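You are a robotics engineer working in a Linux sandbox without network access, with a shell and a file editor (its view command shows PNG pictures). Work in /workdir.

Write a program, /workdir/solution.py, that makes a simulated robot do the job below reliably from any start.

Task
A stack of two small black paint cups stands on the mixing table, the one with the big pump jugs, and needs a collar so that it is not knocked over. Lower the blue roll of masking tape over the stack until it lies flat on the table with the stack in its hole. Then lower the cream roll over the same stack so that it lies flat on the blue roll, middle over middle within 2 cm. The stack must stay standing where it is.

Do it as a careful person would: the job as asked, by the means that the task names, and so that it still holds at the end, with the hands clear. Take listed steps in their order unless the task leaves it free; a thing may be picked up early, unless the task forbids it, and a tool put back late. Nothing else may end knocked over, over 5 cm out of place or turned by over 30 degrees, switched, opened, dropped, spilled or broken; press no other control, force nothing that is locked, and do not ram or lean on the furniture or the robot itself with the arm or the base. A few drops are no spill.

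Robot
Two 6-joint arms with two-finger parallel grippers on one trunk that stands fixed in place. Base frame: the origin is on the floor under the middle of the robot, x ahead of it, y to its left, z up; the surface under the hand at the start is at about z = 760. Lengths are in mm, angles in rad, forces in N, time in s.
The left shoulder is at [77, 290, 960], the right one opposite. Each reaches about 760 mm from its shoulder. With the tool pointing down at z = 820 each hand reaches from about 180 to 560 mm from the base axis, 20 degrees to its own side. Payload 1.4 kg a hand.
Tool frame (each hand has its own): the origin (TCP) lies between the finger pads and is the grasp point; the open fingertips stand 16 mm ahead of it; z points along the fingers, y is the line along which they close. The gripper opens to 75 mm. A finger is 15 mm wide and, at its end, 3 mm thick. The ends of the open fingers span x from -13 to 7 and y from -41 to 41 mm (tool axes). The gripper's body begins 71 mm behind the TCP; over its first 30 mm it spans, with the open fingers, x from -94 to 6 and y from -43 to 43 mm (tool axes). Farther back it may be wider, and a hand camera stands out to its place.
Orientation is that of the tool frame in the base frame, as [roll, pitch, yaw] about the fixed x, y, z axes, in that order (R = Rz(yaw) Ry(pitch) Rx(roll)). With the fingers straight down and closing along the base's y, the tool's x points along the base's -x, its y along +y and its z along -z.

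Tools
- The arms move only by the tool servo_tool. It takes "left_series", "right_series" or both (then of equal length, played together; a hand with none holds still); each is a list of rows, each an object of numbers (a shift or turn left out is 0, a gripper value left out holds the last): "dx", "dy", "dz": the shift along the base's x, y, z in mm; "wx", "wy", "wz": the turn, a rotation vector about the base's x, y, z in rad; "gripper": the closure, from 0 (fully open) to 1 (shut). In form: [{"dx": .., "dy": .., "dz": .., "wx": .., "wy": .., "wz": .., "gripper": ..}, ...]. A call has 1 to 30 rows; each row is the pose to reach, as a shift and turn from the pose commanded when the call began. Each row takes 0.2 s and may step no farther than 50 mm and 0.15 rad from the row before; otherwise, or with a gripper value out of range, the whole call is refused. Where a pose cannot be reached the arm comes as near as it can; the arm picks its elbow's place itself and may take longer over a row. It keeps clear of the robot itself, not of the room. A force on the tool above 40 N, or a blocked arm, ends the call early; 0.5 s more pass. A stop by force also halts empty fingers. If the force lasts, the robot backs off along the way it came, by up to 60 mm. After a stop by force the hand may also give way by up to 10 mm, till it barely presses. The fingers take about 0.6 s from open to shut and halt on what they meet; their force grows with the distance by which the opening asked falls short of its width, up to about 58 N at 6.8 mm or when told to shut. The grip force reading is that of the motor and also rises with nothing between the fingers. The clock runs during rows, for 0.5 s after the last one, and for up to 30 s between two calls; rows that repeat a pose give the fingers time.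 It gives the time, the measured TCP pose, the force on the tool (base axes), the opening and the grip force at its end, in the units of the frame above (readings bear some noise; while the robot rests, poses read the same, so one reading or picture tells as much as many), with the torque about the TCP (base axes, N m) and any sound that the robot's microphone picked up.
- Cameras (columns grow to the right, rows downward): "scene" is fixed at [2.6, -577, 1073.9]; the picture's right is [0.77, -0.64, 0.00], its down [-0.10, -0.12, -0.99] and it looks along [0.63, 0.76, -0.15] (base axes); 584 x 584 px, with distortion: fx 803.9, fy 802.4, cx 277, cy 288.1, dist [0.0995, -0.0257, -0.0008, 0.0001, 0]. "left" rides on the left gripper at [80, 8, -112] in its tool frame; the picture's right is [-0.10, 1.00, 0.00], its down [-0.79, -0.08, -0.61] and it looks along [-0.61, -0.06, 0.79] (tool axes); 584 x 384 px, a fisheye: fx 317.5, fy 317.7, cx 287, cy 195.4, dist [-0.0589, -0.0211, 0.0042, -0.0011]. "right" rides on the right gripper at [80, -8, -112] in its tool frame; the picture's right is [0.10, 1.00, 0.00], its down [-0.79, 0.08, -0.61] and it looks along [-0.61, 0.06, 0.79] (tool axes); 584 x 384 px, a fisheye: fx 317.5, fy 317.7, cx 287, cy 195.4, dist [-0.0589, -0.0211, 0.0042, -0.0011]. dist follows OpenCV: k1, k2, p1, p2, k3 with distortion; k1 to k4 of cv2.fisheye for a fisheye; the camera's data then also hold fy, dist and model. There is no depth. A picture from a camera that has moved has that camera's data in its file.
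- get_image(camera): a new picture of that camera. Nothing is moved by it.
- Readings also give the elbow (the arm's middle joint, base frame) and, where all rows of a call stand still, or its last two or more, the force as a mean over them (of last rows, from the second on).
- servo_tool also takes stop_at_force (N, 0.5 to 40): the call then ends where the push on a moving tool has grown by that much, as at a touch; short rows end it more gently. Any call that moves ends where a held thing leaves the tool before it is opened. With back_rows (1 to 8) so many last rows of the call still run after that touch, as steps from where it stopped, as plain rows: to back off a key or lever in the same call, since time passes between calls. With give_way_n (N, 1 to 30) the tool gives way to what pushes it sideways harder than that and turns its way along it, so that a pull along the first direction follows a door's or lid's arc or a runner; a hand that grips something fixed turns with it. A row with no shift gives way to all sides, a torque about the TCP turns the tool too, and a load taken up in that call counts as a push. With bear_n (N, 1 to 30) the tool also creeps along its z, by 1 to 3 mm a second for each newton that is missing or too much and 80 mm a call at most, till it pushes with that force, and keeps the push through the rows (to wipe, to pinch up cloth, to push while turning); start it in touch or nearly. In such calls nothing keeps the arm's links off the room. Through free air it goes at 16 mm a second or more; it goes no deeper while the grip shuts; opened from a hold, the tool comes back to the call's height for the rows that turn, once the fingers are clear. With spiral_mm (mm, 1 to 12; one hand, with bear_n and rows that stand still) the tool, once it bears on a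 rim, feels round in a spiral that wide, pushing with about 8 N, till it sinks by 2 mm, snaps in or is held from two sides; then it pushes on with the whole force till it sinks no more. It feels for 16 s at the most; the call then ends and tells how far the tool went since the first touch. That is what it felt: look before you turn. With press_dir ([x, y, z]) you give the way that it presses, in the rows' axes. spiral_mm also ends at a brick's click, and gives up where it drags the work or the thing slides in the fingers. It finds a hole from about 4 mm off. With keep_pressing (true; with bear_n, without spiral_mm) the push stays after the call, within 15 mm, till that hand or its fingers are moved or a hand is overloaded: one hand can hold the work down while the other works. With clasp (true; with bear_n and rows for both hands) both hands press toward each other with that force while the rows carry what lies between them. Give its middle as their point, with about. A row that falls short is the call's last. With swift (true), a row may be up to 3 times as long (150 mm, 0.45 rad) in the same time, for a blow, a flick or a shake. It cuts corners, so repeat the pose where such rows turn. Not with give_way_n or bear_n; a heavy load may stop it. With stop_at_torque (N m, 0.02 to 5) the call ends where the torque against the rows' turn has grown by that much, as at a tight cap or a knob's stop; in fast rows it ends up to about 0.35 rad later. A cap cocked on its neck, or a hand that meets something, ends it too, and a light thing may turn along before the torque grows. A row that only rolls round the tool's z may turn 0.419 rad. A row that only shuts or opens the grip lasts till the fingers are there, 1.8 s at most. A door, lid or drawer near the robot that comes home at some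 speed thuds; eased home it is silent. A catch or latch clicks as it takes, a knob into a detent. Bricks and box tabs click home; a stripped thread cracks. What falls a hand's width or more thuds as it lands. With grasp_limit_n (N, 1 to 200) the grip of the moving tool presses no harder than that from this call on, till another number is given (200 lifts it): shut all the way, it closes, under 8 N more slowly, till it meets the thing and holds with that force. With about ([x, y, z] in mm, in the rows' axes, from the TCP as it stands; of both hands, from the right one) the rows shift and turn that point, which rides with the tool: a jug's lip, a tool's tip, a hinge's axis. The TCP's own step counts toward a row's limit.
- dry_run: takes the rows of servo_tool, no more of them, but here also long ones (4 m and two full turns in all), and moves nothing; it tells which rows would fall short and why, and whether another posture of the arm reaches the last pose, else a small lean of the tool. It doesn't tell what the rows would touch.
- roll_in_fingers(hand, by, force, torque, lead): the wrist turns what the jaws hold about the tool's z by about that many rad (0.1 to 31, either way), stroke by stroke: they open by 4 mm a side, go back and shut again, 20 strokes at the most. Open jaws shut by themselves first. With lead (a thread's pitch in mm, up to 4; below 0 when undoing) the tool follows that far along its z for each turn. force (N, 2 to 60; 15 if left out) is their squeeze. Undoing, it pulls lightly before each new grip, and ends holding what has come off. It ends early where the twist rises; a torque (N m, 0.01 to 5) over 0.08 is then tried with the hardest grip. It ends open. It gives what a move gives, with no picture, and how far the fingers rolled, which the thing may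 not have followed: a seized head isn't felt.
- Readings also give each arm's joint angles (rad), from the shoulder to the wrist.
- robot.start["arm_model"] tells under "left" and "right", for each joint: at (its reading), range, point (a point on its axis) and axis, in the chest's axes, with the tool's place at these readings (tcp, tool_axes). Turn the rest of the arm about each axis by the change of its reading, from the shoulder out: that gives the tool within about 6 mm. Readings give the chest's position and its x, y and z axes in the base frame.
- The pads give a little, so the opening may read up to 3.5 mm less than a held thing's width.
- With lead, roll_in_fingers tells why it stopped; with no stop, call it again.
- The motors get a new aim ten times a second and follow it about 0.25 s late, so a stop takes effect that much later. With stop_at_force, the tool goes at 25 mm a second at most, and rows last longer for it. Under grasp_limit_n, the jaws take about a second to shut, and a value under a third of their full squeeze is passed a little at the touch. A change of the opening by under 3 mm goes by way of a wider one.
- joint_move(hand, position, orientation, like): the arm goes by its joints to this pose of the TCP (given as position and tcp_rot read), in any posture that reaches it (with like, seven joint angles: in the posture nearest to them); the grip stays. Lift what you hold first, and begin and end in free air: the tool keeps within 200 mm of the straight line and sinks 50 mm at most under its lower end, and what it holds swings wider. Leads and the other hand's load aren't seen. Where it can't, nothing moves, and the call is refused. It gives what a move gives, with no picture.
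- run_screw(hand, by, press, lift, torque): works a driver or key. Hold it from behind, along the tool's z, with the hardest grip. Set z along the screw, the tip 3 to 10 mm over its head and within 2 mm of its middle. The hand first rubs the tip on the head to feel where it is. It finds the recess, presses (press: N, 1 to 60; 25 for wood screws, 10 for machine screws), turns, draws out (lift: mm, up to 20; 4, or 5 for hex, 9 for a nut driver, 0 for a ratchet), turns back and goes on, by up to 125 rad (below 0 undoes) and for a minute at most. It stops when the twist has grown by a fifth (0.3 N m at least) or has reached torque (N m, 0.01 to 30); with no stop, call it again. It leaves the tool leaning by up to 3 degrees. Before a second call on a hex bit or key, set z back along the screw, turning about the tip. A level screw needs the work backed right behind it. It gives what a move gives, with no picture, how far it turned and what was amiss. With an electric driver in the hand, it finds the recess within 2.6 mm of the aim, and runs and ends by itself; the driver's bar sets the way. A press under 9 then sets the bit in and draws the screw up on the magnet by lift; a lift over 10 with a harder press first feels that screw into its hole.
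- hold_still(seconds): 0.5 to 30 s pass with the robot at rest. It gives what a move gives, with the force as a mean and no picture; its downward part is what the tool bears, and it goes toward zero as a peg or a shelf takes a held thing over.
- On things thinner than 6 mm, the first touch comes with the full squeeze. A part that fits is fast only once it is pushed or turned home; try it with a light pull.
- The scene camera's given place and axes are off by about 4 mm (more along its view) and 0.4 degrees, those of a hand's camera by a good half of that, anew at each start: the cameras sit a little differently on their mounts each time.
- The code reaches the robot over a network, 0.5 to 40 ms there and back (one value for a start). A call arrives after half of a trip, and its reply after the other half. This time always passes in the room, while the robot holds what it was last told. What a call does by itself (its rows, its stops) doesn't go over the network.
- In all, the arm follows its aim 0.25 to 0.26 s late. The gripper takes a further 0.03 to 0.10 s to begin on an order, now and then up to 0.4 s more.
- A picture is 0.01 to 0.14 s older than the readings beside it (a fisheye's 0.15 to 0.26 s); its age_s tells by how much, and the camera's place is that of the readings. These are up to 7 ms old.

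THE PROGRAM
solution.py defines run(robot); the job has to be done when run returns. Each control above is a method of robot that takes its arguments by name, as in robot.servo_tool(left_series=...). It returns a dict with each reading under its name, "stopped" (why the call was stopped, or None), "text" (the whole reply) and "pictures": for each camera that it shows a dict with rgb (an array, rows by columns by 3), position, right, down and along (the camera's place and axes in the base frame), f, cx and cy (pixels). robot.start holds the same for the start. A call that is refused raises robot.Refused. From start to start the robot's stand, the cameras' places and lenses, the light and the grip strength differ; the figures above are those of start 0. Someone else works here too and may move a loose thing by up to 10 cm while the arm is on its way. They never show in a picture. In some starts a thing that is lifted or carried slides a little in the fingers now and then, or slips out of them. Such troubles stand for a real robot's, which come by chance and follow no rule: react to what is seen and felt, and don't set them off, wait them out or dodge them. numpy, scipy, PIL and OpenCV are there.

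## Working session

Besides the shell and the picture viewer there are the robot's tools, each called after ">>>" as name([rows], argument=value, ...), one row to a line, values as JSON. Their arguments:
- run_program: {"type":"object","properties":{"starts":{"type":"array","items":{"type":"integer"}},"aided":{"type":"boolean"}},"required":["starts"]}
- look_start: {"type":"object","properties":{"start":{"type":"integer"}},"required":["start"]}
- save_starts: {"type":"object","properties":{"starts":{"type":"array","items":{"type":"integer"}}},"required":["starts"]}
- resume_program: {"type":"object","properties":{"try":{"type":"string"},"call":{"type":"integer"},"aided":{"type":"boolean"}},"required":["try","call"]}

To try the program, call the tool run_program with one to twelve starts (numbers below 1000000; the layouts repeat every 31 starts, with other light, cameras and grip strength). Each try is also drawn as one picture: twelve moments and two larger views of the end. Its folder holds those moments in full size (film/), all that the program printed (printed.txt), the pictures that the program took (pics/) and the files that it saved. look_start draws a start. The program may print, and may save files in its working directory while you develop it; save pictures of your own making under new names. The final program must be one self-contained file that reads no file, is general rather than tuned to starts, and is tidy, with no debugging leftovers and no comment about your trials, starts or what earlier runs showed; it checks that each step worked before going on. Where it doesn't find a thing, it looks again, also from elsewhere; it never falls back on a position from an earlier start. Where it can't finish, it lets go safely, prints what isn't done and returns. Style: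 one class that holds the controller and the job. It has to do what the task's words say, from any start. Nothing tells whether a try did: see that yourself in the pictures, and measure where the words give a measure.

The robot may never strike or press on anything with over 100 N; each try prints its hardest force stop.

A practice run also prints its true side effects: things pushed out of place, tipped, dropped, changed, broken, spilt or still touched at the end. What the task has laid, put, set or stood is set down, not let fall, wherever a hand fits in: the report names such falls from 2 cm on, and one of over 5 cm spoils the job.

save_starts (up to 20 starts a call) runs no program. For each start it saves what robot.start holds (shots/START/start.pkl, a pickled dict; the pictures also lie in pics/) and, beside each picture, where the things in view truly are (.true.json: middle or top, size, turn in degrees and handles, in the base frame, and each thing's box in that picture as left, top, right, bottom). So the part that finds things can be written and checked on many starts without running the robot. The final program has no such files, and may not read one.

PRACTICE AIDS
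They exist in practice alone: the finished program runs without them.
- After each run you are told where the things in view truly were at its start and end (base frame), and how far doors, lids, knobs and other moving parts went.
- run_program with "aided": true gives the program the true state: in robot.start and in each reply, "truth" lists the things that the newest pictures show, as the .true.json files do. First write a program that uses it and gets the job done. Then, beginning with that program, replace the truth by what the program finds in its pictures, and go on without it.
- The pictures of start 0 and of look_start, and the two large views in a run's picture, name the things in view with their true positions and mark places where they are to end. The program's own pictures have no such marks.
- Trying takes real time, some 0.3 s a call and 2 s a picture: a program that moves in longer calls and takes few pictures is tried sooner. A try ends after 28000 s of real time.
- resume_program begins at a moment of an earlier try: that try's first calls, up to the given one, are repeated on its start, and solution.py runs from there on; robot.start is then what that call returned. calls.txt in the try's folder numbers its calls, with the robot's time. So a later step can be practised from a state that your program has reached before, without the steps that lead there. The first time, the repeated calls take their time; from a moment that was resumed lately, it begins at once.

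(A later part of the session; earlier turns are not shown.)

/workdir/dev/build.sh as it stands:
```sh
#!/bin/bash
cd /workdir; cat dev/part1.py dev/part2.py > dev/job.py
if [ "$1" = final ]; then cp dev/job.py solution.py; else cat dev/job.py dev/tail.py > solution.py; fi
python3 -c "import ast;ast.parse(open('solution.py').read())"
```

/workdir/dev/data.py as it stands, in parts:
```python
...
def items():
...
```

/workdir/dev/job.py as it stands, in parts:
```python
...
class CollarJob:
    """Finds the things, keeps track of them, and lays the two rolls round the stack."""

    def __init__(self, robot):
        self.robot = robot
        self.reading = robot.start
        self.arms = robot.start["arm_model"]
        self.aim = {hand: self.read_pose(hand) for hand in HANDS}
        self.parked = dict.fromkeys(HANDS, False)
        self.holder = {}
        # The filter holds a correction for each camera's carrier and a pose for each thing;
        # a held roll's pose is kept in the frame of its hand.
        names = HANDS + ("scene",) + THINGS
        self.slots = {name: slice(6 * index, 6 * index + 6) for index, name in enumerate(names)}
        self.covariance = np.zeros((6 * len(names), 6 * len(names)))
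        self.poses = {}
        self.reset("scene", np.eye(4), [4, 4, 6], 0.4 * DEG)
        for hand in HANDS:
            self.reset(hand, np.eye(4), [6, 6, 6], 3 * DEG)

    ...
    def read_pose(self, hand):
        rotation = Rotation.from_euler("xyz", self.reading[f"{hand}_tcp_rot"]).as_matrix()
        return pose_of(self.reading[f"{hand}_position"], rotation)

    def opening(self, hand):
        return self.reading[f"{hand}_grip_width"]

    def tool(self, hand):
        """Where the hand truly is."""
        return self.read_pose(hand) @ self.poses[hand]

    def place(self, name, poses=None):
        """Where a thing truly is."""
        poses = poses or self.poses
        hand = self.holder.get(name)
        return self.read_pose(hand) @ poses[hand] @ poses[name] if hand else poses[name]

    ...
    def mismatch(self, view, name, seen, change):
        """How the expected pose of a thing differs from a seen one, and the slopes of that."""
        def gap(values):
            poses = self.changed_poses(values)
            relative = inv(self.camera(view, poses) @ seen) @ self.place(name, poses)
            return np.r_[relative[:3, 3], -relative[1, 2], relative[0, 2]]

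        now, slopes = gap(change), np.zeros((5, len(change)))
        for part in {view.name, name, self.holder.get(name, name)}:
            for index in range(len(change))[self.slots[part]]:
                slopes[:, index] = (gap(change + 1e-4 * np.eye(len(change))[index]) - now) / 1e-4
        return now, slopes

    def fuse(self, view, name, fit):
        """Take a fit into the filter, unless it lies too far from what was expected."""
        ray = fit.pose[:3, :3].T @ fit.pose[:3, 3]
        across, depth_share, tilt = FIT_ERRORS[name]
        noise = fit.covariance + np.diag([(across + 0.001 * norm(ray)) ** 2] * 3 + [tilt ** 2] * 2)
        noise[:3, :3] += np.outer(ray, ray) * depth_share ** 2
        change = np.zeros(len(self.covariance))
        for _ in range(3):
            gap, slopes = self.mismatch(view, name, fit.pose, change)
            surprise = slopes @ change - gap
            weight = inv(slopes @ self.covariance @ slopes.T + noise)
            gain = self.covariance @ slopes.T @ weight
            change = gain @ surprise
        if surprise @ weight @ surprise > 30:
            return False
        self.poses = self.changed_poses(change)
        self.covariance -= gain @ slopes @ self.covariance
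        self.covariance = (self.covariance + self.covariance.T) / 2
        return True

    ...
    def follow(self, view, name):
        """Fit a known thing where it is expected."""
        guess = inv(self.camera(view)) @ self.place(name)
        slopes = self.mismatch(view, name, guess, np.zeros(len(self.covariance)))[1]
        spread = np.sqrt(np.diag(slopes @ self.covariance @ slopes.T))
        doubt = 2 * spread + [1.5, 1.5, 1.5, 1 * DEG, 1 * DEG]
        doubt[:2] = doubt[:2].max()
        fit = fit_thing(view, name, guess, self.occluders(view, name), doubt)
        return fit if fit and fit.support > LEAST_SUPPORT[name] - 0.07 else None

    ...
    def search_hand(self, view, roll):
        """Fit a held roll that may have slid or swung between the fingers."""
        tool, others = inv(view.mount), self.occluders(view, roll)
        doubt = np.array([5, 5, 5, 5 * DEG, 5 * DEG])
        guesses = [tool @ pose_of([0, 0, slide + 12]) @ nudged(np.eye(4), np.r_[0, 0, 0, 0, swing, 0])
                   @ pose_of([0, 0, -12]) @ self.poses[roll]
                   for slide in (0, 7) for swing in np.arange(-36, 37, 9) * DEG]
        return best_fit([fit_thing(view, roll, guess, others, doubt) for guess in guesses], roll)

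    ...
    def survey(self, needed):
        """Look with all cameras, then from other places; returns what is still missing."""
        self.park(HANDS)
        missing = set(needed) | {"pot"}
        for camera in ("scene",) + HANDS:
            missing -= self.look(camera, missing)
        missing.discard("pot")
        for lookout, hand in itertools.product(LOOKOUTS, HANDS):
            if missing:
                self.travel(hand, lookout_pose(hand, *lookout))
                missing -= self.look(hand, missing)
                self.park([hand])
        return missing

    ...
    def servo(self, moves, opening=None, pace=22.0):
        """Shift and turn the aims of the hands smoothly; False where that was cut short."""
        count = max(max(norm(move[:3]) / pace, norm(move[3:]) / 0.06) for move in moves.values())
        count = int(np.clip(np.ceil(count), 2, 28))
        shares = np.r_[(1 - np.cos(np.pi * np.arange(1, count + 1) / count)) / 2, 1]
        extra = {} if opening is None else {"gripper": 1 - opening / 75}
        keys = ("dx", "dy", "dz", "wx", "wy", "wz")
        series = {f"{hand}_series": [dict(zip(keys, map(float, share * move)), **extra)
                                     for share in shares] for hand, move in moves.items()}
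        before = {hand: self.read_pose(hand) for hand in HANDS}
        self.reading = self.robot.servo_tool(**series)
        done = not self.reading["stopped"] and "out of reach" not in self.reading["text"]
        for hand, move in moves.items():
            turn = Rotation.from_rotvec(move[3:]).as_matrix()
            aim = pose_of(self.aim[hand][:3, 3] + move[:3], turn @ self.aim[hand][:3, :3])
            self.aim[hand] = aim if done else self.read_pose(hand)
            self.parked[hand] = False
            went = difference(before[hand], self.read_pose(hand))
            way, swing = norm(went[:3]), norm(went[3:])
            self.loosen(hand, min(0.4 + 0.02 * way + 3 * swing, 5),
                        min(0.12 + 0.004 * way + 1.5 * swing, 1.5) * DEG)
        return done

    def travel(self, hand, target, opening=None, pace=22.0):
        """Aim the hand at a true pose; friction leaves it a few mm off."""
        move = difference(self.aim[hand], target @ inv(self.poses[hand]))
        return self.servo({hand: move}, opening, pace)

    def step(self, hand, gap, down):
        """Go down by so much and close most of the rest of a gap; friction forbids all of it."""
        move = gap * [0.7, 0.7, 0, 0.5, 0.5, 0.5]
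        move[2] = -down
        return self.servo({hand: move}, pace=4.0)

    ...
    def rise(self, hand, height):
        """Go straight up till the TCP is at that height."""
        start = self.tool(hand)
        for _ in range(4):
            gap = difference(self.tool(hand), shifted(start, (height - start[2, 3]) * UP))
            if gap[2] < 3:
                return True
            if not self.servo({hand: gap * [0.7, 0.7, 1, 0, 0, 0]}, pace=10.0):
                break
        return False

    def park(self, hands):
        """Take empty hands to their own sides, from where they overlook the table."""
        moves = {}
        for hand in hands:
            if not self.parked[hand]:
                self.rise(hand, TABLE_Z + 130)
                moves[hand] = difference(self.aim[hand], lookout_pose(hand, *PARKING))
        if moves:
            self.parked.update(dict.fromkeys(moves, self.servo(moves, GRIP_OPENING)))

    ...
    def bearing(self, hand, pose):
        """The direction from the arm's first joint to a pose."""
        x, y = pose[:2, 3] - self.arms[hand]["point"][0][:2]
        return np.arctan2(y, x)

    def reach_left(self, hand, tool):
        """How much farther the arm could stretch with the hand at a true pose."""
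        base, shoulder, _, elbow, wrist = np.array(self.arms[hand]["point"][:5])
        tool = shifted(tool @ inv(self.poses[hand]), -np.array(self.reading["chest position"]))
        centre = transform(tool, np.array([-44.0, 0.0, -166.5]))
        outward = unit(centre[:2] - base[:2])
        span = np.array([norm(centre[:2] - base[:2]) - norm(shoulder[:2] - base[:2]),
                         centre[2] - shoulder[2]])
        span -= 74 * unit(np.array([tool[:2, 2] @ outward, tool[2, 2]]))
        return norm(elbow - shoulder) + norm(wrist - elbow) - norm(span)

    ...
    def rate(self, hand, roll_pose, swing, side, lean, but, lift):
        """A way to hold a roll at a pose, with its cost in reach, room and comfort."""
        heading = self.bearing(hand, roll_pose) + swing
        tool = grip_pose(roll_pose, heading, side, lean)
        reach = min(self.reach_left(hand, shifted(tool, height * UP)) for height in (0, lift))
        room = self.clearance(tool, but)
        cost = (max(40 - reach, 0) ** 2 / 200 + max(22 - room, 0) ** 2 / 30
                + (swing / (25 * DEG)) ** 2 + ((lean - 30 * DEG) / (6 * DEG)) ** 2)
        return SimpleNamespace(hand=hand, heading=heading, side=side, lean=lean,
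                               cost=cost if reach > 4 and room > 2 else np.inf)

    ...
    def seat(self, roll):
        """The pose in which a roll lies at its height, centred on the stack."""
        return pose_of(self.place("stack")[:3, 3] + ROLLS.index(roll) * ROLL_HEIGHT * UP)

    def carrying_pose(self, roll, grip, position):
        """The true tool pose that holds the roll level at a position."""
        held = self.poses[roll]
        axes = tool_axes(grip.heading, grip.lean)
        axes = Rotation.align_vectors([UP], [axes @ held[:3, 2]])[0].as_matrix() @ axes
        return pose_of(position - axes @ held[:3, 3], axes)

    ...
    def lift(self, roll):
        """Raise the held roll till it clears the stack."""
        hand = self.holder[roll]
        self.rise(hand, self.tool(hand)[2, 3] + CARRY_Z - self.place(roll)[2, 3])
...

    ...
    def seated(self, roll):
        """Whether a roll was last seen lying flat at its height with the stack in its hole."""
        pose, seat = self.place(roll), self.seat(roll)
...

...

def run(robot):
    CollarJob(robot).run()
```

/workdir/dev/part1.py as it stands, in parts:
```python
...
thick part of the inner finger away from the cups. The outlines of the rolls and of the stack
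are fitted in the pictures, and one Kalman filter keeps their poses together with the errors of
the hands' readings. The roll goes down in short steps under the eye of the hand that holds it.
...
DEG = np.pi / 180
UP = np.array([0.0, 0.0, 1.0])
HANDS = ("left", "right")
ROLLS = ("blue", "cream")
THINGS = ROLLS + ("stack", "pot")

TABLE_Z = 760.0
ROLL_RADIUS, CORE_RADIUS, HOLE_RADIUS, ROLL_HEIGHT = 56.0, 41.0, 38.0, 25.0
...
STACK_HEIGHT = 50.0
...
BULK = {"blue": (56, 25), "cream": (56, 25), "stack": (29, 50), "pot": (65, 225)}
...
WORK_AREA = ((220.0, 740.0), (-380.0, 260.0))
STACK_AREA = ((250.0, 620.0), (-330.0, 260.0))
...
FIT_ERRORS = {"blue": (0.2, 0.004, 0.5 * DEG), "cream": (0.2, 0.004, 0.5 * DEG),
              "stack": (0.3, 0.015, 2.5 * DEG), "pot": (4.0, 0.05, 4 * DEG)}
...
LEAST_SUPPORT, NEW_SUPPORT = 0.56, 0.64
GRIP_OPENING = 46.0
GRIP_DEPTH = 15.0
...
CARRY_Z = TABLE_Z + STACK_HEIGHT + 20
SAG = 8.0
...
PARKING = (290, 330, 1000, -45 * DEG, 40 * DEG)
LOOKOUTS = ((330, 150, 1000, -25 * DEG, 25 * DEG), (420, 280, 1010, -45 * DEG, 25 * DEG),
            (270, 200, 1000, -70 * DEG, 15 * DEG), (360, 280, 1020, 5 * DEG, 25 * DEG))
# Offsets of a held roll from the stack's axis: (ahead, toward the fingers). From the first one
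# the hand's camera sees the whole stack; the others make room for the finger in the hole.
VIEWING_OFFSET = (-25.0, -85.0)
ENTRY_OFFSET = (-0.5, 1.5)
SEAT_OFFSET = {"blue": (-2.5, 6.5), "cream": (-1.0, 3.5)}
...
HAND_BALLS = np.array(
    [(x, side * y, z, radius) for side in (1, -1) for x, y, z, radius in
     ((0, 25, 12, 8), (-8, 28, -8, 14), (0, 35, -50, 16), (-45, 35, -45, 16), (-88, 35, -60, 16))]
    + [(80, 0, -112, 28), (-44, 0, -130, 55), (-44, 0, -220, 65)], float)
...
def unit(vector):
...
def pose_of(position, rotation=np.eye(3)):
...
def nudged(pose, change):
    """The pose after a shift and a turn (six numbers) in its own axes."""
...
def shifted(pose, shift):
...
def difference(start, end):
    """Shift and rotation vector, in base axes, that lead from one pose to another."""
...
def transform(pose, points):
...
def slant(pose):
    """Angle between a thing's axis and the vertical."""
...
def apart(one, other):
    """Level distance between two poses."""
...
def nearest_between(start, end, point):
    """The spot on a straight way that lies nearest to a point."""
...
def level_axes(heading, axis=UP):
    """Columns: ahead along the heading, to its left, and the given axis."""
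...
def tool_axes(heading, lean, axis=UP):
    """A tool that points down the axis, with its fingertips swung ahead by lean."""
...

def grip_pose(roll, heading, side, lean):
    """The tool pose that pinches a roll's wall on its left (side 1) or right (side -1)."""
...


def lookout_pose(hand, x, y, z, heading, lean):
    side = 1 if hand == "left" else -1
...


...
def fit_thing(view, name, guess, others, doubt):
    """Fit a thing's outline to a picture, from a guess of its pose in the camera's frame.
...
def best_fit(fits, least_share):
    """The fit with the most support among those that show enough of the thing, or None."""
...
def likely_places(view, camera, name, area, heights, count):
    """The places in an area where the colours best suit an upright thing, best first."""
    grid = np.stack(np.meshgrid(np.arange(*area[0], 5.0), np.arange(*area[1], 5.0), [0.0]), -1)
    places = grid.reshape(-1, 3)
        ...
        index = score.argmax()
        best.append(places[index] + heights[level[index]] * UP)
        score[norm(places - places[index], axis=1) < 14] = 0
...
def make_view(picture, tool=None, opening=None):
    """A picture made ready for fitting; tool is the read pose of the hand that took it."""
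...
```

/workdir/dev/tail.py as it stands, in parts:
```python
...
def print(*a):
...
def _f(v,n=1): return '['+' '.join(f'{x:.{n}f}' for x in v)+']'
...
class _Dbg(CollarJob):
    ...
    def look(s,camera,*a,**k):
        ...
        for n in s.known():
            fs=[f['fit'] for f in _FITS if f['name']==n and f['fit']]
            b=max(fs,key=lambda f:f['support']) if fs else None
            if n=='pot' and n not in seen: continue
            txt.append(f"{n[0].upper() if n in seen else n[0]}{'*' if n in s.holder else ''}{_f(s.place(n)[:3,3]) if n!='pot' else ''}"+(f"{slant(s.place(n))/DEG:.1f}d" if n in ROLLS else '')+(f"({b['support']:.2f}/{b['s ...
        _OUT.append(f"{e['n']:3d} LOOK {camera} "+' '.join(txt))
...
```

```bash
cd /workdir && cat > dev/part2.py <<'E'


# --------------------------------------------------------------------------------------- job

class CollarJob:
    """Finds the things, keeps track of them, and lays the two rolls round the stack."""

    def __init__(self, robot):
        self.robot = robot
        self.reading = robot.start
        self.arms = robot.start["arm_model"]
        self.aim = {hand: self.read_pose(hand) for hand in HANDS}
        self.parked = dict.fromkeys(HANDS, False)
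        self.holder = {}
        # The filter holds a correction for each camera's carrier and a pose for each thing;
        # a held roll's pose is kept in the frame of its hand.
        names = HANDS + ("scene",) + THINGS
        self.slots = {name: slice(6 * index, 6 * index + 6) for index, name in enumerate(names)}
        self.covariance = np.zeros((6 * len(names), 6 * len(names)))
        self.poses = {}
        self.reset("scene", np.eye(4), [4, 4, 6], 0.4 * DEG)
        for hand in HANDS:
            self.reset(hand, np.eye(4), [6, 6, 6], 3 * DEG)

    # ------------------------------------------------------------------------------- tracking

    def reset(self, name, pose, shift, turn):
        slot = self.slots[name]
        self.poses[name] = pose
        self.covariance[slot, :] = self.covariance[:, slot] = 0
        self.loosen(name, shift, turn)

    def loosen(self, name, shift, turn):
        slot = self.slots[name]
        self.covariance[slot, slot] += np.diag(np.r_[np.ones(3) * shift, np.ones(3) * turn] ** 2)

    def read_pose(self, hand):
        rotation = Rotation.from_euler("xyz", self.reading[f"{hand}_tcp_rot"]).as_matrix()
        return pose_of(self.reading[f"{hand}_position"], rotation)

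    def opening(self, hand):
        return self.reading[f"{hand}_grip_width"]

    def tool(self, hand):
        """Where the hand truly is."""
        return self.read_pose(hand) @ self.poses[hand]

    def place(self, name, poses=None):
        """Where a thing truly is."""
        poses = poses or self.poses
        hand = self.holder.get(name)
        return self.read_pose(hand) @ poses[hand] @ poses[name] if hand else poses[name]

    def camera(self, view, poses=None):
        return view.anchor @ (poses or self.poses)[view.name] @ view.mount

    def known(self, but=()):
        return [name for name in THINGS if name in self.poses and name not in but]

    def round_stack(self, roll):
        """Whether a roll has been let go with the stack's axis in its hole."""
        return (roll in self.poses and "stack" in self.poses and roll not in self.holder
                and apart(self.place(roll), self.place("stack")) < 25)

    def shape(self, name):
        """Inside a roll only the top cup shows, and it may sit off the lower one."""
        return "top cup" if name == "stack" and any(map(self.round_stack, ROLLS)) else name

    def changed_poses(self, change):
        return {name: nudged(pose, change[self.slots[name]]) if change[self.slots[name]].any()
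                else pose for name, pose in self.poses.items()}

    def mismatch(self, view, name, seen, change):
        """How the expected pose of a thing differs from a seen one, and the slopes of that."""
        def gap(values):
            poses = self.changed_poses(values)
            relative = inv(self.camera(view, poses) @ seen) @ self.place(name, poses)
            return np.r_[relative[:3, 3], -relative[1, 2], relative[0, 2]]

        now, slopes = gap(change), np.zeros((5, len(change)))
        for part in {view.name, name, self.holder.get(name, name)}:
            for index in range(len(change))[self.slots[part]]:
                slopes[:, index] = (gap(change + 1e-4 * np.eye(len(change))[index]) - now) / 1e-4
        return now, slopes

    def fuse(self, view, name, fit):
        """Take a fit into the filter, unless it lies too far from what was expected."""
        ray = fit.pose[:3, :3].T @ fit.pose[:3, 3]
        across, along, tilt = FIT_ERRORS[name]
        along += min(0.25 * norm(ray) / (view.picture["f"] * BULK[name][0] * fit.share ** 4), 0.1)
        noise = fit.covariance + np.diag([(across + 0.001 * norm(ray)) ** 2] * 3 + [tilt ** 2] * 2)
        noise[:3, :3] += np.outer(ray, ray) * along ** 2
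        change = np.zeros(len(self.covariance))
        for _ in range(3):
            gap, slopes = self.mismatch(view, name, fit.pose, change)
            surprise = slopes @ change - gap
            weight = inv(slopes @ self.covariance @ slopes.T + noise)
            gain = self.covariance @ slopes.T @ weight
            change = gain @ surprise
        if surprise @ weight @ surprise > 30:
            return False
        self.poses = self.changed_poses(change)
        self.covariance -= gain @ slopes @ self.covariance
        self.covariance = (self.covariance + self.covariance.T) / 2
        return True

    def adopt(self, view, name, fit):
        """Start a thing's track afresh from a fit, if that is a convincing one."""
        pose = self.camera(view) @ fit.pose
        crowded = any(apart(pose, self.place(other)) < 70 for other in self.known(but=[name]))
        if (fit.support < NEW_SUPPORT or fit.share < (0.5 if name in ROLLS else 0.7)
                or crowded and self.shape(name) in ("stack", "pot")):
            return False
        before = dict(self.poses), self.covariance.copy()
        if name in self.holder:
            self.reset(name, inv(self.tool(self.holder[name])) @ pose, 10, 10 * DEG)
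        elif name in ROLLS and slant(pose) > 9 * DEG:
            self.reset(name, pose, [60, 60, 15], 10 * DEG)
        else:
            z, spread, tilt = (TABLE_Z + 12, 12, 1.5) if name in ROLLS else (TABLE_Z, 1, 0.2)
            self.reset(name, pose_of([*pose[:2, 3], z]), [60, 60, spread], tilt * DEG)
        if self.fuse(view, name, fit):
            return True
        self.poses, self.covariance = before
        return False

    # -------------------------------------------------------------------------------- looking

    def take_view(self, camera):
        picture = self.robot.get_image(camera=camera)["pictures"][camera]
        view = (make_view(picture) if camera == "scene"
                else make_view(picture, self.read_pose(camera), self.opening(camera)))
        view.name = camera
        return view

    def fits(self, view, name, guesses, doubt):
        """Fit a thing from each of several guesses of its true pose."""
        to_camera = inv(self.camera(view))
        others = {other: to_camera @ self.place(other) for other in self.known(but=[name])}
        return [fit_thing(view, self.shape(name), to_camera @ guess, others, np.array(doubt))
                for guess in guesses]

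    def follow(self, view, name):
        """Fit a known thing where it is expected."""
        place = self.place(name)
        expected = inv(self.camera(view)) @ place
        slopes = self.mismatch(view, name, expected, np.zeros(len(self.covariance)))[1]
        spread = np.sqrt(np.diag(slopes @ self.covariance @ slopes.T))
        doubt = 2 * spread + [1.5, 1.5, 1.5, 1 * DEG, 1 * DEG]
        doubt[:2] = reach = doubt[:2].max()
        if reach < 8:
            least_share = 0.45 if name == "stack" else 0.3
            return best_fit(self.fits(view, name, [place], doubt), least_share)
        area = place[:2, 3:] + 1.5 * reach * np.array([-1, 1])
        heights = place[2, 3] + doubt[2] * np.array([-1, 0, 1])
        guesses = likely_places(view, self.camera(view), self.shape(name), area, heights, 3)
        return best_fit(self.fits(view, name, [place] + guesses, doubt), 0.5)

    def search(self, view, name):
        """Fit a thing wherever the picture suggests it; a collared stack stays in its collar."""
        area = STACK_AREA if name == "stack" else WORK_AREA
        heights = TABLE_Z + np.array([-12, 10, 32] if name in ROLLS else [-15, 0, 15])
        if self.shape(name) == "top cup":
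            collar = self.place(next(filter(self.round_stack, ROLLS)))
            area, heights = collar[:2, 3:] + [-15, 16], [TABLE_Z]
        guesses = likely_places(view, self.camera(view), self.shape(name), area, heights, 5)
        return best_fit(self.fits(view, name, guesses, [12, 12, 8, 4 * DEG, 4 * DEG]), 0.5)

    def search_hand(self, view, roll):
        """Fit a held roll that may have slid or swung between the fingers."""
        tool = self.tool(self.holder[roll])
        guesses = [nudged(tool, np.r_[0, 0, slide + 12, 0, swing * DEG, 0])
                   @ pose_of([0, 0, -12]) @ self.poses[roll]
                   for slide in (0, 7) for swing in range(-36, 37, 9)]
        return best_fit(self.fits(view, roll, guesses, [5, 5, 5, 5 * DEG, 5 * DEG]), 0.4)

    def look(self, camera, wanted=()):
        """Take a picture and return the things seen in it.

        A wanted thing, or the roll in the camera's own hand, is also searched for where it is
        not clearly at its expected place.
        """
        view, seen = self.take_view(camera), set()
        for name in self.known():
            self.loosen(name, *((0.5, 0.5 * DEG) if name in self.holder else (0.2, 0.02 * DEG)))
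        for name in sorted(THINGS, key=lambda name: (name in wanted, name not in self.holder)):
            own = self.holder.get(name) == camera
            sought = own or name in wanted and name not in self.holder
            fit = self.follow(view, name) if name in self.poses else None
            if fit and (fit.support > 0.75 or not sought) and self.fuse(view, name, fit):
                seen.add(name)
            elif sought:
                found = self.search_hand(view, name) if own else self.search(view, name)
                if not fit or found and found.support > fit.support + 0.05:
                    fit = found
                if fit and (name in self.poses and self.fuse(view, name, fit)
                            or self.adopt(view, name, fit)):
                    seen.add(name)
        return seen

    def survey(self, needed):
        """Look with all cameras, then from other places; returns what is still missing."""
        self.park(HANDS)
        missing = set(needed) | {"pot"}
        for camera in ("scene",) + HANDS:
            missing -= self.look(camera, set(needed) | missing)
        for lookout, hand in itertools.product(LOOKOUTS, HANDS):
            if missing - {"pot"}:
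                self.travel(hand, lookout_pose(hand, *lookout))
                missing -= self.look(hand, missing)
                self.park([hand])
        return missing - {"pot"}

    # --------------------------------------------------------------------------------- moving

    def servo(self, moves, opening=None, pace=22.0):
        """Shift and turn the aims of the hands smoothly; False where that was cut short."""
        count = max(max(norm(move[:3]) / pace, norm(move[3:]) / 0.06) for move in moves.values())
        count = int(np.clip(np.ceil(count), 2, 28))
        shares = np.r_[(1 - np.cos(np.pi * np.arange(1, count + 1) / count)) / 2, 1]
        extra = {} if opening is None else {"gripper": 1 - opening / 75}
        keys = ("dx", "dy", "dz", "wx", "wy", "wz")
        series = {f"{hand}_series": [dict(zip(keys, map(float, share * move)), **extra)
                                     for share in shares] for hand, move in moves.items()}
        before = {hand: self.read_pose(hand) for hand in HANDS}
        self.reading = self.robot.servo_tool(**series)
        done = not self.reading["stopped"] and "out of reach" not in self.reading["text"]
        for hand, move in moves.items():
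            turn = Rotation.from_rotvec(move[3:]).as_matrix()
            aim = pose_of(self.aim[hand][:3, 3] + move[:3], turn @ self.aim[hand][:3, :3])
            self.aim[hand] = aim if done else self.read_pose(hand)
            self.parked[hand] = False
            went = difference(before[hand], self.read_pose(hand))
            way, swing = norm(went[:3]), norm(went[3:])
            self.loosen(hand, min(0.4 + 0.02 * way + 3 * swing, 5),
                        min(0.12 + 0.004 * way + 1.5 * swing, 1.5) * DEG)
        return done

    def travel(self, hand, target, opening=None, pace=22.0):
        """Aim the hand at a true pose; friction leaves it a few mm off."""
        move = difference(self.aim[hand], target @ inv(self.poses[hand]))
        return self.servo({hand: move}, opening, pace)

    def step(self, hand, gap, down):
        """Go down by so much and close most of the rest of a gap; friction forbids all of it."""
        move = gap * [0.7, 0.7, 0, 0.5, 0.5, 0.5]
        move[2] = -down
        return self.servo({hand: move}, pace=4.0)

    def set_opening(self, hand, opening):
        rows = [{"gripper": 1 - opening / 75}] * 4
        self.reading = self.robot.servo_tool(**{f"{hand}_series": rows})

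    def rise(self, hand, height):
        """Go straight up till the TCP is at that height."""
        start = self.tool(hand)
        for _ in range(5):
            gap = difference(self.tool(hand), shifted(start, (height - start[2, 3]) * UP))
            if gap[2] < 4:
                return True
            if not self.servo({hand: gap * [0.7, 0.7, 1, 0, 0, 0]}, pace=10.0):
                break
        return False

    def park(self, hands):
        """Take empty hands to their own sides, from where they overlook the table."""
        moves = {}
        for hand in hands:
            if not self.parked[hand]:
                self.rise(hand, TABLE_Z + 130)
                moves[hand] = difference(self.aim[hand], lookout_pose(hand, *PARKING))
        if moves:
            self.parked.update(dict.fromkeys(moves, self.servo(moves, GRIP_OPENING)))

    # ------------------------------------------------------------------------------- planning

    def bearing(self, hand, pose):
        """The direction from the arm's first joint to a pose."""
        x, y = pose[:2, 3] - self.arms[hand]["point"][0][:2]
        return np.arctan2(y, x)

    def reach_left(self, hand, tool):
        """How much farther the arm could stretch with the hand at a true pose."""
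        base, shoulder, _, elbow, wrist = np.array(self.arms[hand]["point"][:5])
        tool = shifted(tool @ inv(self.poses[hand]), -np.array(self.reading["chest position"]))
        centre = transform(tool, np.array([-44.0, 0.0, -166.5]))
        outward = unit(centre[:2] - base[:2])
        span = np.array([norm(centre[:2] - base[:2]) - norm(shoulder[:2] - base[:2]),
                         centre[2] - shoulder[2]])
        span -= 74 * unit(np.array([tool[:2, 2] @ outward, tool[2, 2]]))
        return norm(elbow - shoulder) + norm(wrist - elbow) - norm(span)

    def clearance(self, hand, tool, but):
        """The least gap between a hand at a true pose and the table, its things, the other hand."""
        centres, radii = transform(tool, HAND_BALLS[:, :3]), HAND_BALLS[:, 3]
        idle = transform(self.tool(OTHER_HAND[hand]), HAND_BALLS[:, :3])
        gaps = [(centres[:, 2] - radii - TABLE_Z)[HAND_BALLS[:, 2] < 0],
                (norm(centres[:, None] - idle, axis=2) - radii).min(1) - radii - 50]
        for name in self.known(but):
            place, (radius, height) = self.place(name)[:3, 3], BULK[name]
            beside = norm(centres[:, :2] - place[:2], axis=1) - radius
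            gaps.append(np.maximum(beside, centres[:, 2] - place[2] - height) - radii)
        return np.concatenate(gaps).min()

    def rate(self, hand, side, lean, pose, swing, but, shifts):
        """A way to hold a roll at a pose, with its cost in reach, room and comfort.

        The hand also has to get to the shifts, given as (ahead, toward the fingers, up).
        """
        grip = SimpleNamespace(hand=hand, side=side, lean=lean,
                               heading=self.bearing(hand, pose) + swing)
        tool = grip_pose(pose, grip)
        tools = [tool] + [shifted(tool, grip_axes(grip) @ shift) for shift in shifts]
        reach = min(self.reach_left(hand, tool) for tool in tools)
        room = min(self.clearance(hand, tool, but) for tool in tools)
        cost = (max(40 - reach, 0) ** 2 / 200 + max(22 - room, 0) ** 2 / 30
                + (swing / (25 * DEG)) ** 2 + ((lean - 31 * DEG) / (6 * DEG)) ** 2)
        grip.cost = cost if reach > 4 and room > 2 else np.inf
        return grip

    def plan_placing(self, roll, grip):
        """The best heading for laying a roll, held this way, round the stack."""
        seat, options = self.seat(roll), []
        height = CARRY_Z - seat[2, 3]
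        for swing in range(-40, 41, 10):
            option = self.rate(grip.hand, grip.side, grip.lean, seat, swing * DEG,
                               ROLLS + ("stack",), [(0, 0, height), (*VIEWING_OFFSET, height)])
            viewing = self.beside_seat(roll, option, VIEWING_OFFSET)[:2]
            passing = nearest_between(self.place(roll)[:2, 3], viewing, seat[:2, 3])
            option.cost += max(80 - norm(passing - seat[:2, 3]), 0) / 15
            if "pot" in self.poses:
                option.cost += max(125 - norm(viewing - self.place("pot")[:2, 3]), 0) ** 2 / 30
            options.append(option)
        return min(options, key=lambda option: option.cost)

    def plan_grip(self, roll):
        """The best hand, side, heading and lean for taking a roll to the stack, or None."""
        options = []
        for hand, side, lean in itertools.product(HANDS, (1, -1), np.arange(25, 47, 3) * DEG):
            grip = min((self.rate(hand, side, lean, self.place(roll), swing * DEG, [roll], APPROACH)
                        for swing in range(-60, 61, 10)), key=lambda option: option.cost)
            if np.isfinite(grip.cost):
                grip.cost += self.plan_placing(roll, grip).cost / 2
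                options.append(grip)
        return min((grip for grip in options if np.isfinite(grip.cost)),
                   key=lambda grip: grip.cost, default=None)

    def seat(self, roll):
        """The pose in which a roll lies at its height, centred on the stack."""
        return pose_of(self.place("stack")[:3, 3] + ROLLS.index(roll) * ROLL_HEIGHT * UP)

    def beside_seat(self, roll, grip, offset):
        return self.seat(roll)[:3, 3] + grip_axes(grip)[:, :2] @ offset

    def carrying_pose(self, roll, grip, position):
        """The true tool pose that holds the roll level at a position."""
        held = self.poses[roll]
        axes = tool_axes(grip.heading, grip.lean)
        axes = Rotation.align_vectors([UP], [axes @ held[:3, 2]])[0].as_matrix() @ axes
        return pose_of(position - axes @ held[:3, 3], axes)

    # ------------------------------------------------------------------------------- handling

    def holding(self, hand):
        return 10 < self.opening(hand) < 28

    def pick(self, roll, grip):
        """Take a roll by its wall; False if it has gone from its place or was missed."""
        hand, planned = grip.hand, self.place(roll)

        def still_there():
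            return roll in self.look(hand, [roll]) and apart(self.place(roll), planned) < 25

        for shift in APPROACH:
            target = shifted(grip_pose(self.place(roll), grip), grip_axes(grip) @ shift)
            if not self.travel(hand, target, GRIP_OPENING) or not still_there():
                return False
        for _ in range(12):
            gap = difference(self.tool(hand), grip_pose(self.place(roll), grip))
            lined_up = norm(gap[:2]) < 4
            if lined_up and -gap[2] < 2:
                break
            down = np.clip(-gap[2] - (0 if lined_up else GRIP_DEPTH + 8), 0, 18)
            if not self.step(hand, gap, down) or not still_there():
                return False
        else:
            return False
        self.set_opening(hand, 0)
        if not self.holding(hand):
            self.set_opening(hand, GRIP_OPENING)
            return False
        self.reset(roll, inv(self.tool(hand)) @ self.place(roll), 3, 3 * DEG)
        self.holder[roll] = hand
        return True

    def in_hand(self, roll, wanted=()):
        """Check by feel and sight that the roll is still held, and that the wanted things show."""
        hand = self.holder[roll]
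        return self.holding(hand) and self.look(hand, wanted) >= {roll, *wanted}

    def lift(self, roll):
        """Raise the held roll till it clears the stack."""
        hand = self.holder[roll]
        self.rise(hand, self.tool(hand)[2, 3] + CARRY_Z - self.place(roll)[2, 3])
        return self.holding(hand)

    def carry(self, roll, grip, position):
        """Take the held roll to a position at carrying height, round the pot if need be."""
        way = [position[:2]]
        if "pot" in self.poses:
            pot, room = self.place("pot")[:2, 3], ROLL_RADIUS + BULK["pot"][0]
            nearest = nearest_between(self.place(roll)[:2, 3], position[:2], pot)
            if norm(nearest - pot) < min(room, norm(position[:2] - pot)) - 10:
                way.insert(0, pot + (room + 10) * unit(nearest - pot))
        return all(self.travel(grip.hand, self.carrying_pose(roll, grip, np.r_[spot, CARRY_Z + SAG]),
                               pace=15.0) for spot in way)

    def lower(self, roll, grip, goal, check):
        """Lower the held roll in steps till it bears on something; True if it is at its goal."""
        hand, stalls, sinking, surplus = grip.hand, 0, False, 0.0
        for _ in range(25):
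            gap = difference(self.tool(hand), self.carrying_pose(roll, grip, goal()))
            height = -gap[2]
            if height < 3:
                gap *= 0
            ahead, aside, _ = abs(gap[:3] @ grip_axes(grip))
            near_lids = TABLE_Z + 20 < self.place(roll)[2, 3] < TABLE_Z + STACK_HEIGHT + 13
            lined_up = ahead < 4 and aside < 3 or not near_lids
            down = np.clip(height + 2, 3, 9) if lined_up else 0
            before = self.read_pose(hand)[2, 3]
            if not self.step(hand, gap, down) or not self.holding(hand):
                return False
            sunk = before - self.read_pose(hand)[2, 3]
            surplus = max(down - sunk, 0) + (surplus if height < 3 else 0)
            stalls = stalls + 1 if lined_up and sunk < 0.3 * down else 0
            if stalls and (sinking or height < 5 or stalls > 2):
                self.servo({hand: np.r_[surplus * UP, 0, 0, 0]})
                return height - sunk < 7
            sinking = lined_up and sunk > 0.6 * down
            if not check():
                return False
        return False

    def line_up(self, roll, grip):
        """Bring the held roll over the stack, having seen the stack from close by."""
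        for _ in range(4):
            grip, planned = self.plan_placing(roll, grip), self.place("stack")
            if not np.isfinite(grip.cost):
                return None
            if not self.carry(roll, grip, self.beside_seat(roll, grip, VIEWING_OFFSET)):
                return None
            landmark = "stack" if roll == "blue" else "blue"
            seen = self.in_hand(roll, [landmark])
            if not self.holding(grip.hand):
                return None
            if not seen:
                for camera in (OTHER_HAND[grip.hand], "scene"):
                    self.look(camera, ["stack"])
            elif apart(self.place("stack"), planned) < 20:
                over = self.carry(roll, grip, self.beside_seat(roll, grip, ENTRY_OFFSET))
                if not over or not self.in_hand(roll):
                    return None
                for camera in (OTHER_HAND[grip.hand], "scene"):
                    self.look(camera, ["stack"])
                if apart(self.place("stack"), planned) < 20:
                    return grip
        return None

    def lay_over_stack(self, roll, grip):
        """Take the held roll to the stack and lower it to its seat; True if it bears there."""
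        def goal():
            height = self.place(roll)[2, 3] - self.seat(roll)[2, 3]
            offset = [np.interp(height, (12, 34), ends) for ends in zip(SEAT_OFFSET[roll], ENTRY_OFFSET)]
            return self.beside_seat(roll, grip, offset)

        for _ in range(3):
            grip = self.lift(roll) and self.in_hand(roll) and self.line_up(roll, grip)
            if not grip:
                return False
            if self.lower(roll, grip, goal, lambda: self.in_hand(roll)):
                return True
        return False

    def put_back(self, roll, grip, place):
        """Set a roll that can't be laid down where it was taken from."""
        self.lift(roll) and self.carry(roll, grip, place[:3, 3])
        if self.holding(grip.hand):
            self.lower(roll, grip, lambda: place[:3, 3], lambda: True)

    def let_go(self, roll):
        """Ease the fingers off a roll, or give up a lost one, and draw them straight up."""
        hand, pose = self.holder[roll], self.place(roll)
        del self.holder[roll]
        if self.holding(hand):
            self.reset(roll, pose, 4, 3 * DEG)
            self.set_opening(hand, self.opening(hand) + 5)
        else:
            del self.poses[roll]
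        self.loosen("stack", [4, 4, 0], 0)
        self.rise(hand, self.tool(hand)[2, 3] + 25)
        self.rise(hand, TABLE_Z + 120)
        self.look(hand, [roll, "stack"])

    # -------------------------------------------------------------------------------- the job

    def seated(self, roll):
        """Whether a roll was last seen lying flat at its height with the stack in its hole."""
        pose = self.place(roll)
        return (self.round_stack(roll) and slant(pose) < 5 * DEG
                and abs(pose[2, 3] - self.seat(roll)[2, 3]) < 9
                and apart(pose, self.place("blue")) < 19)

    def work(self):
        """Lay the rolls in their order; returns what is left undone, or None."""
        for _ in range(10):
            both_on = all(map(self.round_stack, ROLLS))
            missing = self.survey(ROLLS if both_on else ROLLS + ("stack",))
            if missing:
                return f"can't find the {' and the '.join(sorted(missing))}"
            roll = next((roll for roll in ROLLS if not self.seated(roll)), None)
            if not roll:
                return None
            grip = self.plan_grip(roll)
            if not grip:
                return f"no hand can take the {roll} roll from where it lies"
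            if self.pick(roll, grip):
                taken_from = self.place(roll)
                if not self.lay_over_stack(roll, grip):
                    self.put_back(roll, grip, taken_from)
                self.let_go(roll)
        return "the rolls are still not in place after ten attempts"

    def run(self):
        undone = self.work()
        self.park(HANDS)
        print(f"Not done: {undone}." if undone else "Done: both rolls lie round the stack.")


def run(robot):
    CollarJob(robot).run()
E
python3 - <<'E'
s=open('/workdir/dev/part1.py').read()
s=s.replace('''HANDS = ("left", "right")
''','''HANDS = ("left", "right")
OTHER_HAND = {"left": "right", "right": "left"}
''')
s=s.replace('''# Offsets of a held roll''','''# Stops on the way to a grip: (ahead, aside, up) from it.
APPROACH = ((-70.0, 0.0, 100.0), (0.0, 0.0, 45.0))
# Offsets of a held roll''')
a=s.index("def grip_pose"); b=s.index("def lookout_pose")
s=s[:a]+'''def grip_axes(grip):
    """Columns: ahead, from the roll's middle toward the fingers, and up."""
    return level_axes(grip.heading) * [1, grip.side, 1]


def grip_pose(roll, grip):
    """The tool pose that pinches a roll's wall on its left (side 1) or right (side -1)."""
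    height = ROLL_HEIGHT - GRIP_DEPTH + 16 * np.cos(grip.lean) + 7 * np.sin(grip.lean)
    offset = level_axes(grip.heading, roll[:3, 2]) @ [-4.4, grip.side * 46.5, height]
    return pose_of(roll[:3, 3] + offset, tool_axes(grip.heading, grip.lean, roll[:3, 2]))


'''+s[b:]
s=s.replace('''    """The places in an area where the colours best suit an upright thing, best first."""''','''    """The poses in an area at which the colours best suit an upright thing, best first."""''')
s=s.replace("best.append(places[index] + heights[level[index]] * UP)","best.append(pose_of(places[index] + heights[level[index]] * UP))")
open('/workdir/dev/part1.py','w').write(s)
t=open('/workdir/dev/tail.py').read()
t=t.replace("fs=[f['fit'] for f in _FITS if f['name']==n and f['fit']]","fs=[f['fit'] for f in _FITS if f['name'].replace('top cup','stack')==n and f['fit']]")
t=t.replace("{_f(s.place(n)[:3,3]) if n!='pot' else ''}","{_f(s.place(n)[:3,3],1 if n!='pot' else 0)}")
t=t.replace("def run(robot):","""    def line_up(s,*a):
        g=super().line_up(*a)
        _OUT.append(f"LINEUP head {g.heading/DEG:.0f} cost {g.cost:.1f}" if g else "LINEUP failed"); return g
def run(robot):""")
open('/workdir/dev/tail.py','w').write(t)
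E
dev/build.sh; cat > dev/t3.py <<'E'
import sys,time; sys.path.insert(0,'dev')
from job import *
import pickle,kin
class Fake: start=pickle.load(open('shots/0/start.pkl','rb'))
def mk(b,c,s,p):
    J=CollarJob(Fake()); J.reading=dict(J.reading)
    for h in HANDS:
        P=lookout_pose(h,*PARKING); J.reading[h+'_position']=P[:3,3]; J.reading[h+'_tcp_rot']=Rotation.from_matrix(P[:3,:3]).as_euler('xyz')
    for k,q in zip(THINGS,(b,c,s,p)): J.reset(k,pose_of(q),1,.01)
    return J
LAY=[((590,-10,776),(620,110,776),(440,-100,760),(615,-165,760)),((540,-60,776),(570,60,776),(390,-150,760),(565,-215,760)),((540,-10,776),(570,110,776),(390,-100,760),(565,-165,760))]
def show(J,r):
    t=time.time(); g=J.plan_grip(r)
    if not g: return 'NONE'
    p=J.plan_placing(r,g); return f"{g.hand} side {g.side} head {g.heading/DEG:.0f} lean {g.lean/DEG:.0f} cost {g.cost:.1f} | place {p.heading/DEG:.0f} {p.cost:.1f} ({time.time()-t:.1f}s)"
if __name__=='__main__':
    for L in LAY:
        print(show(mk(*L),'blue')); print('   ',show(mk(L[2],*L[1:]),'cream'))
    m=Fake.start['arm_model']
    for p in (PARKING,)+LOOKOUTS:
        P=lookout_pose('left',*p); q,e=kin.ik(m['left'],P[:3,3],P[:3,:3]); print(np.round(q,2),round(e,1))
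    print(np.round(np.array(m['left']['range'])[[0,1,3,4,5,6]],2).tolist())
E
python3 dev/t3.py
```

```text
left side -1 head -50 lean 37 cost 2.3 | place -46 1.0 (1.6s)
    left side -1 head -29 lean 34 cost 0.5 | place -46 0.3 (1.5s)
right side 1 head 37 lean 31 cost 0.7 | place 34 0.8 (1.8s)
    left side -1 head -25 lean 31 cost 0.0 | place -54 0.0 (1.7s)
right side 1 head 31 lean 31 cost 0.4 | place 41 0.5 (1.8s)
    left side -1 head -20 lean 31 cost 0.0 | place -50 0.0 (1.7s)
[-0.43 -0.37  2.1   1.13  0.92 -1.12] 0.0
[ 0.51 -0.09  1.85  0.95  1.6   0.07] 0.0
[-0.    0.17  1.52  1.13  1.27 -0.74] 0.0
[ 0.44 -0.2   1.91  1.25  1.39 -0.76] 0.0
[ 0.08 -0.11  1.79  1.04  1.64  0.16] 0.0
[[-2.58, 3.02], [-1.54, 2.06], [0.03, 3.05], [-1.54, 1.54], [0.03, 3.11], [-2.06, 2.06]]
```

>>> run_program(starts=[6,7,8], aided=true)

```text
start 6: the program ran to its end; ended at 165 s after 98 calls; force stops 0; side effects: none; picture: runs/016_start6/film.png
truly, at the start (base frame, mm): masking tape middle [590.0, -10.0, 788.0], turned -90.0 degrees; mixing table top [665.0, -531.0, 760.0], turned -90.0 degrees; masking tape middle [620.0, 110.0, 788.0], turned -90.0 degrees; cup lid middle [440.0, -100.0, 809.0], turned -90.0 degrees; small cup of olive paint middle [440.0, -100.0, 796.0], turned -90.0 degrees; cup lid middle [440.0, -100.0, 784.0], turned -90.0 degrees; small cup of olive paint middle [440.0, -100.0, 771.0], turned -90.0 degrees; wide brush middle [583.0, -164.0, 873.0], turned -2.0 degrees; round brush middle [633.0, -137.0, 872.0], turned -122.0 degrees; flat brush middle [631.0, -194.0, 872.0], turned 119.0 degrees; brush pot middle [615.0, -165.0, 815.0], turned -90.0 degrees; stir stick middle [535.0, -390.0, 761.0], turned -88.0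 degrees; small canvas middle [620.0, 50.0, 768.0], turned 0.0 degrees; mixing cup of coral paint middle [600.0, -360.0, 775.0], turned 67.0 degrees; mixing cup of blue paint middle [660.0, -280.0, 775.0], turned -12.0 degrees
truly, at the end (base frame, mm): masking tape middle [437.0, -95.0, 772.0], turned -98.0 degrees; mixing table top [665.0, -531.0, 760.0], turned -90.0 degrees; masking tape middle [441.0, -107.0, 797.0], turned -111.0 degrees; cup lid middle [443.0, -103.0, 809.0], turned -90.0 degrees; small cup of olive paint middle [443.0, -103.0, 796.0], turned -90.0 degrees; stir stick middle [535.0, -390.0, 761.0], turned -88.0 degrees; wide brush middle [583.0, -164.0, 873.0], turned -2.0 degrees; mixing cup of coral paint middle [600.0, -360.0, 775.0], turned 67.0 degrees; flat brush middle [631.0, -194.0, 872.0], turned 119.0 degrees; brush pot middle [615.0, -165.0, 815.0], turned -90.0 degrees; round brush middle [633.0, -137.0, 872.0], turned -122.0 degrees; mixing cup of white paint middle [595.0, -520.0, 775.0], turned 179.0 degrees; mixing cup of blue paint middle [660.0, -280.0, 775.0], turned -12.0 degrees; mixing cup of yellow paint middle [655.0, -440.0, 775.0], turned -26.0 degrees
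Done: both rolls lie round the stack.

start 7: the program ran to its end; ended at 229 s after 142 calls; force stops 0; side effects: none; picture: runs/016_start7/film.png
truly, at the start (base frame, mm): masking tape middle [540.0, -60.0, 788.0], turned -90.0 degrees; mixing table top [615.0, -581.0, 760.0], turned -90.0 degrees; masking tape middle [570.0, 60.0, 788.0], turned -90.0 degrees; cup lid middle [390.0, -150.0, 809.0], turned -90.0 degrees; small cup of olive paint middle [390.0, -150.0, 796.0], turned -90.0 degrees; cup lid middle [390.0, -150.0, 784.0], turned -90.0 degrees; small cup of olive paint middle [390.0, -150.0, 771.0], turned -90.0 degrees; wide brush middle [533.0, -214.0, 873.0], turned -2.0 degrees; flat brush middle [581.0, -244.0, 872.0], turned 119.0 degrees; round brush middle [583.0, -187.0, 872.0], turned -122.0 degrees; brush pot middle [565.0, -215.0, 815.0], turned -90.0 degrees; stir stick middle [485.0, -440.0, 761.0], turned -88.0 degrees; mixing cup of coral paint middle [550.0, -410.0, 775.0], turned 67.0 degrees; mixing cup of blue paint middle [610.0, -330.0, 775.0], turned -12.0 degrees; small canvas middle [570.0, 0.0, 768.0], turned 0.0 degrees; cup lid middle [715.0, -180.0, 791.0], turned -167.0 degrees
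truly, at the end (base frame, mm): masking tape middle [386.0, -147.0, 772.0], turned -72.0 degrees; mixing table top [615.0, -581.0, 760.0], turned -90.0 degrees; masking tape middle [390.0, -158.0, 797.0], turned -127.0 degrees; cup lid middle [393.0, -154.0, 809.0], turned -90.0 degrees; small cup of olive paint middle [393.0, -154.0, 796.0], turned -90.0 degrees; wide brush middle [533.0, -214.0, 873.0], turned -2.0 degrees; stir stick middle [485.0, -440.0, 761.0], turned -88.0 degrees; flat brush middle [581.0, -244.0, 872.0], turned 119.0 degrees; round brush middle [583.0, -187.0, 872.0], turned -122.0 degrees; mixing cup of coral paint middle [550.0, -410.0, 775.0], turned 67.0 degrees; brush pot middle [565.0, -215.0, 815.0], turned -90.0 degrees; mixing cup of blue paint middle [610.0, -330.0, 775.0], turned -12.0 degrees; mixing cup of white paint middle [545.0, -570.0, 775.0], turned 179.0 degrees; mixing cup of yellow paint middle [605.0, -490.0, 775.0], turned -26.0 degrees; cup lid middle [674.0, 428.0, 822.0], turned 4.0 degrees; cup of black paint middle [674.0, 428.0, 806.0], turned 4.0 degrees
Done: both rolls lie round the stack.

start 8: the program ran to its end; ended at 202 s after 127 calls; force stops 0; side effects: none; picture: runs/016_start8/film.png
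truly, at the start (base frame, mm): masking tape middle [540.0, -10.0, 788.0], turned -90.0 degrees; mixing table top [615.0, -531.0, 760.0], turned -90.0 degrees; masking tape middle [570.0, 110.0, 788.0], turned -90.0 degrees; cup lid middle [390.0, -100.0, 809.0], turned -90.0 degrees; small cup of olive paint middle [390.0, -100.0, 796.0], turned -90.0 degrees; cup lid middle [390.0, -100.0, 784.0], turned -90.0 degrees; small cup of olive paint middle [390.0, -100.0, 771.0], turned -90.0 degrees; wide brush middle [533.0, -164.0, 873.0], turned -2.0 degrees; round brush middle [583.0, -137.0, 872.0], turned -122.0 degrees; flat brush middle [581.0, -194.0, 872.0], turned 119.0 degrees; brush pot middle [565.0, -165.0, 815.0], turned -90.0 degrees; stir stick middle [485.0, -390.0, 761.0], turned -88.0 degrees; mixing cup of coral paint middle [550.0, -360.0, 775.0], turned 67.0 degrees; small canvas middle [570.0, 50.0, 768.0], turned 0.0 degrees; mixing cup of blue paint middle [610.0, -280.0, 775.0], turned -12.0 degrees; cup lid middle [715.0, -130.0, 791.0], turned -167.0 degrees
truly, at the end (base frame, mm): masking tape middle [388.0, -97.0, 772.0], turned -36.0 degrees; mixing table top [615.0, -531.0, 760.0], turned -90.0 degrees; masking tape middle [394.0, -108.0, 797.0], turned -123.0 degrees; cup lid middle [395.0, -105.0, 809.0], turned -90.0 degrees; stir stick middle [485.0, -390.0, 761.0], turned -88.0 degrees; small cup of olive paint middle [395.0, -105.0, 796.0], turned -90.0 degrees; wide brush middle [533.0, -164.0, 873.0], turned -2.0 degrees; flat brush middle [581.0, -194.0, 872.0], turned 119.0 degrees; mixing cup of coral paint middle [550.0, -360.0, 775.0], turned 67.0 degrees; round brush middle [583.0, -137.0, 872.0], turned -122.0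 degrees; brush pot middle [565.0, -165.0, 815.0], turned -90.0 degrees; mixing cup of white paint middle [545.0, -520.0, 775.0], turned 179.0 degrees; mixing cup of blue paint middle [610.0, -280.0, 775.0], turned -12.0 degrees; mixing cup of yellow paint middle [605.0, -440.0, 775.0], turned -26.0 degrees; water cup middle [550.0, -625.0, 803.0], turned -90.0 degrees; cup lid middle [674.0, 478.0, 822.0], turned 4.0 degrees
Done: both rolls lie round the stack.
```

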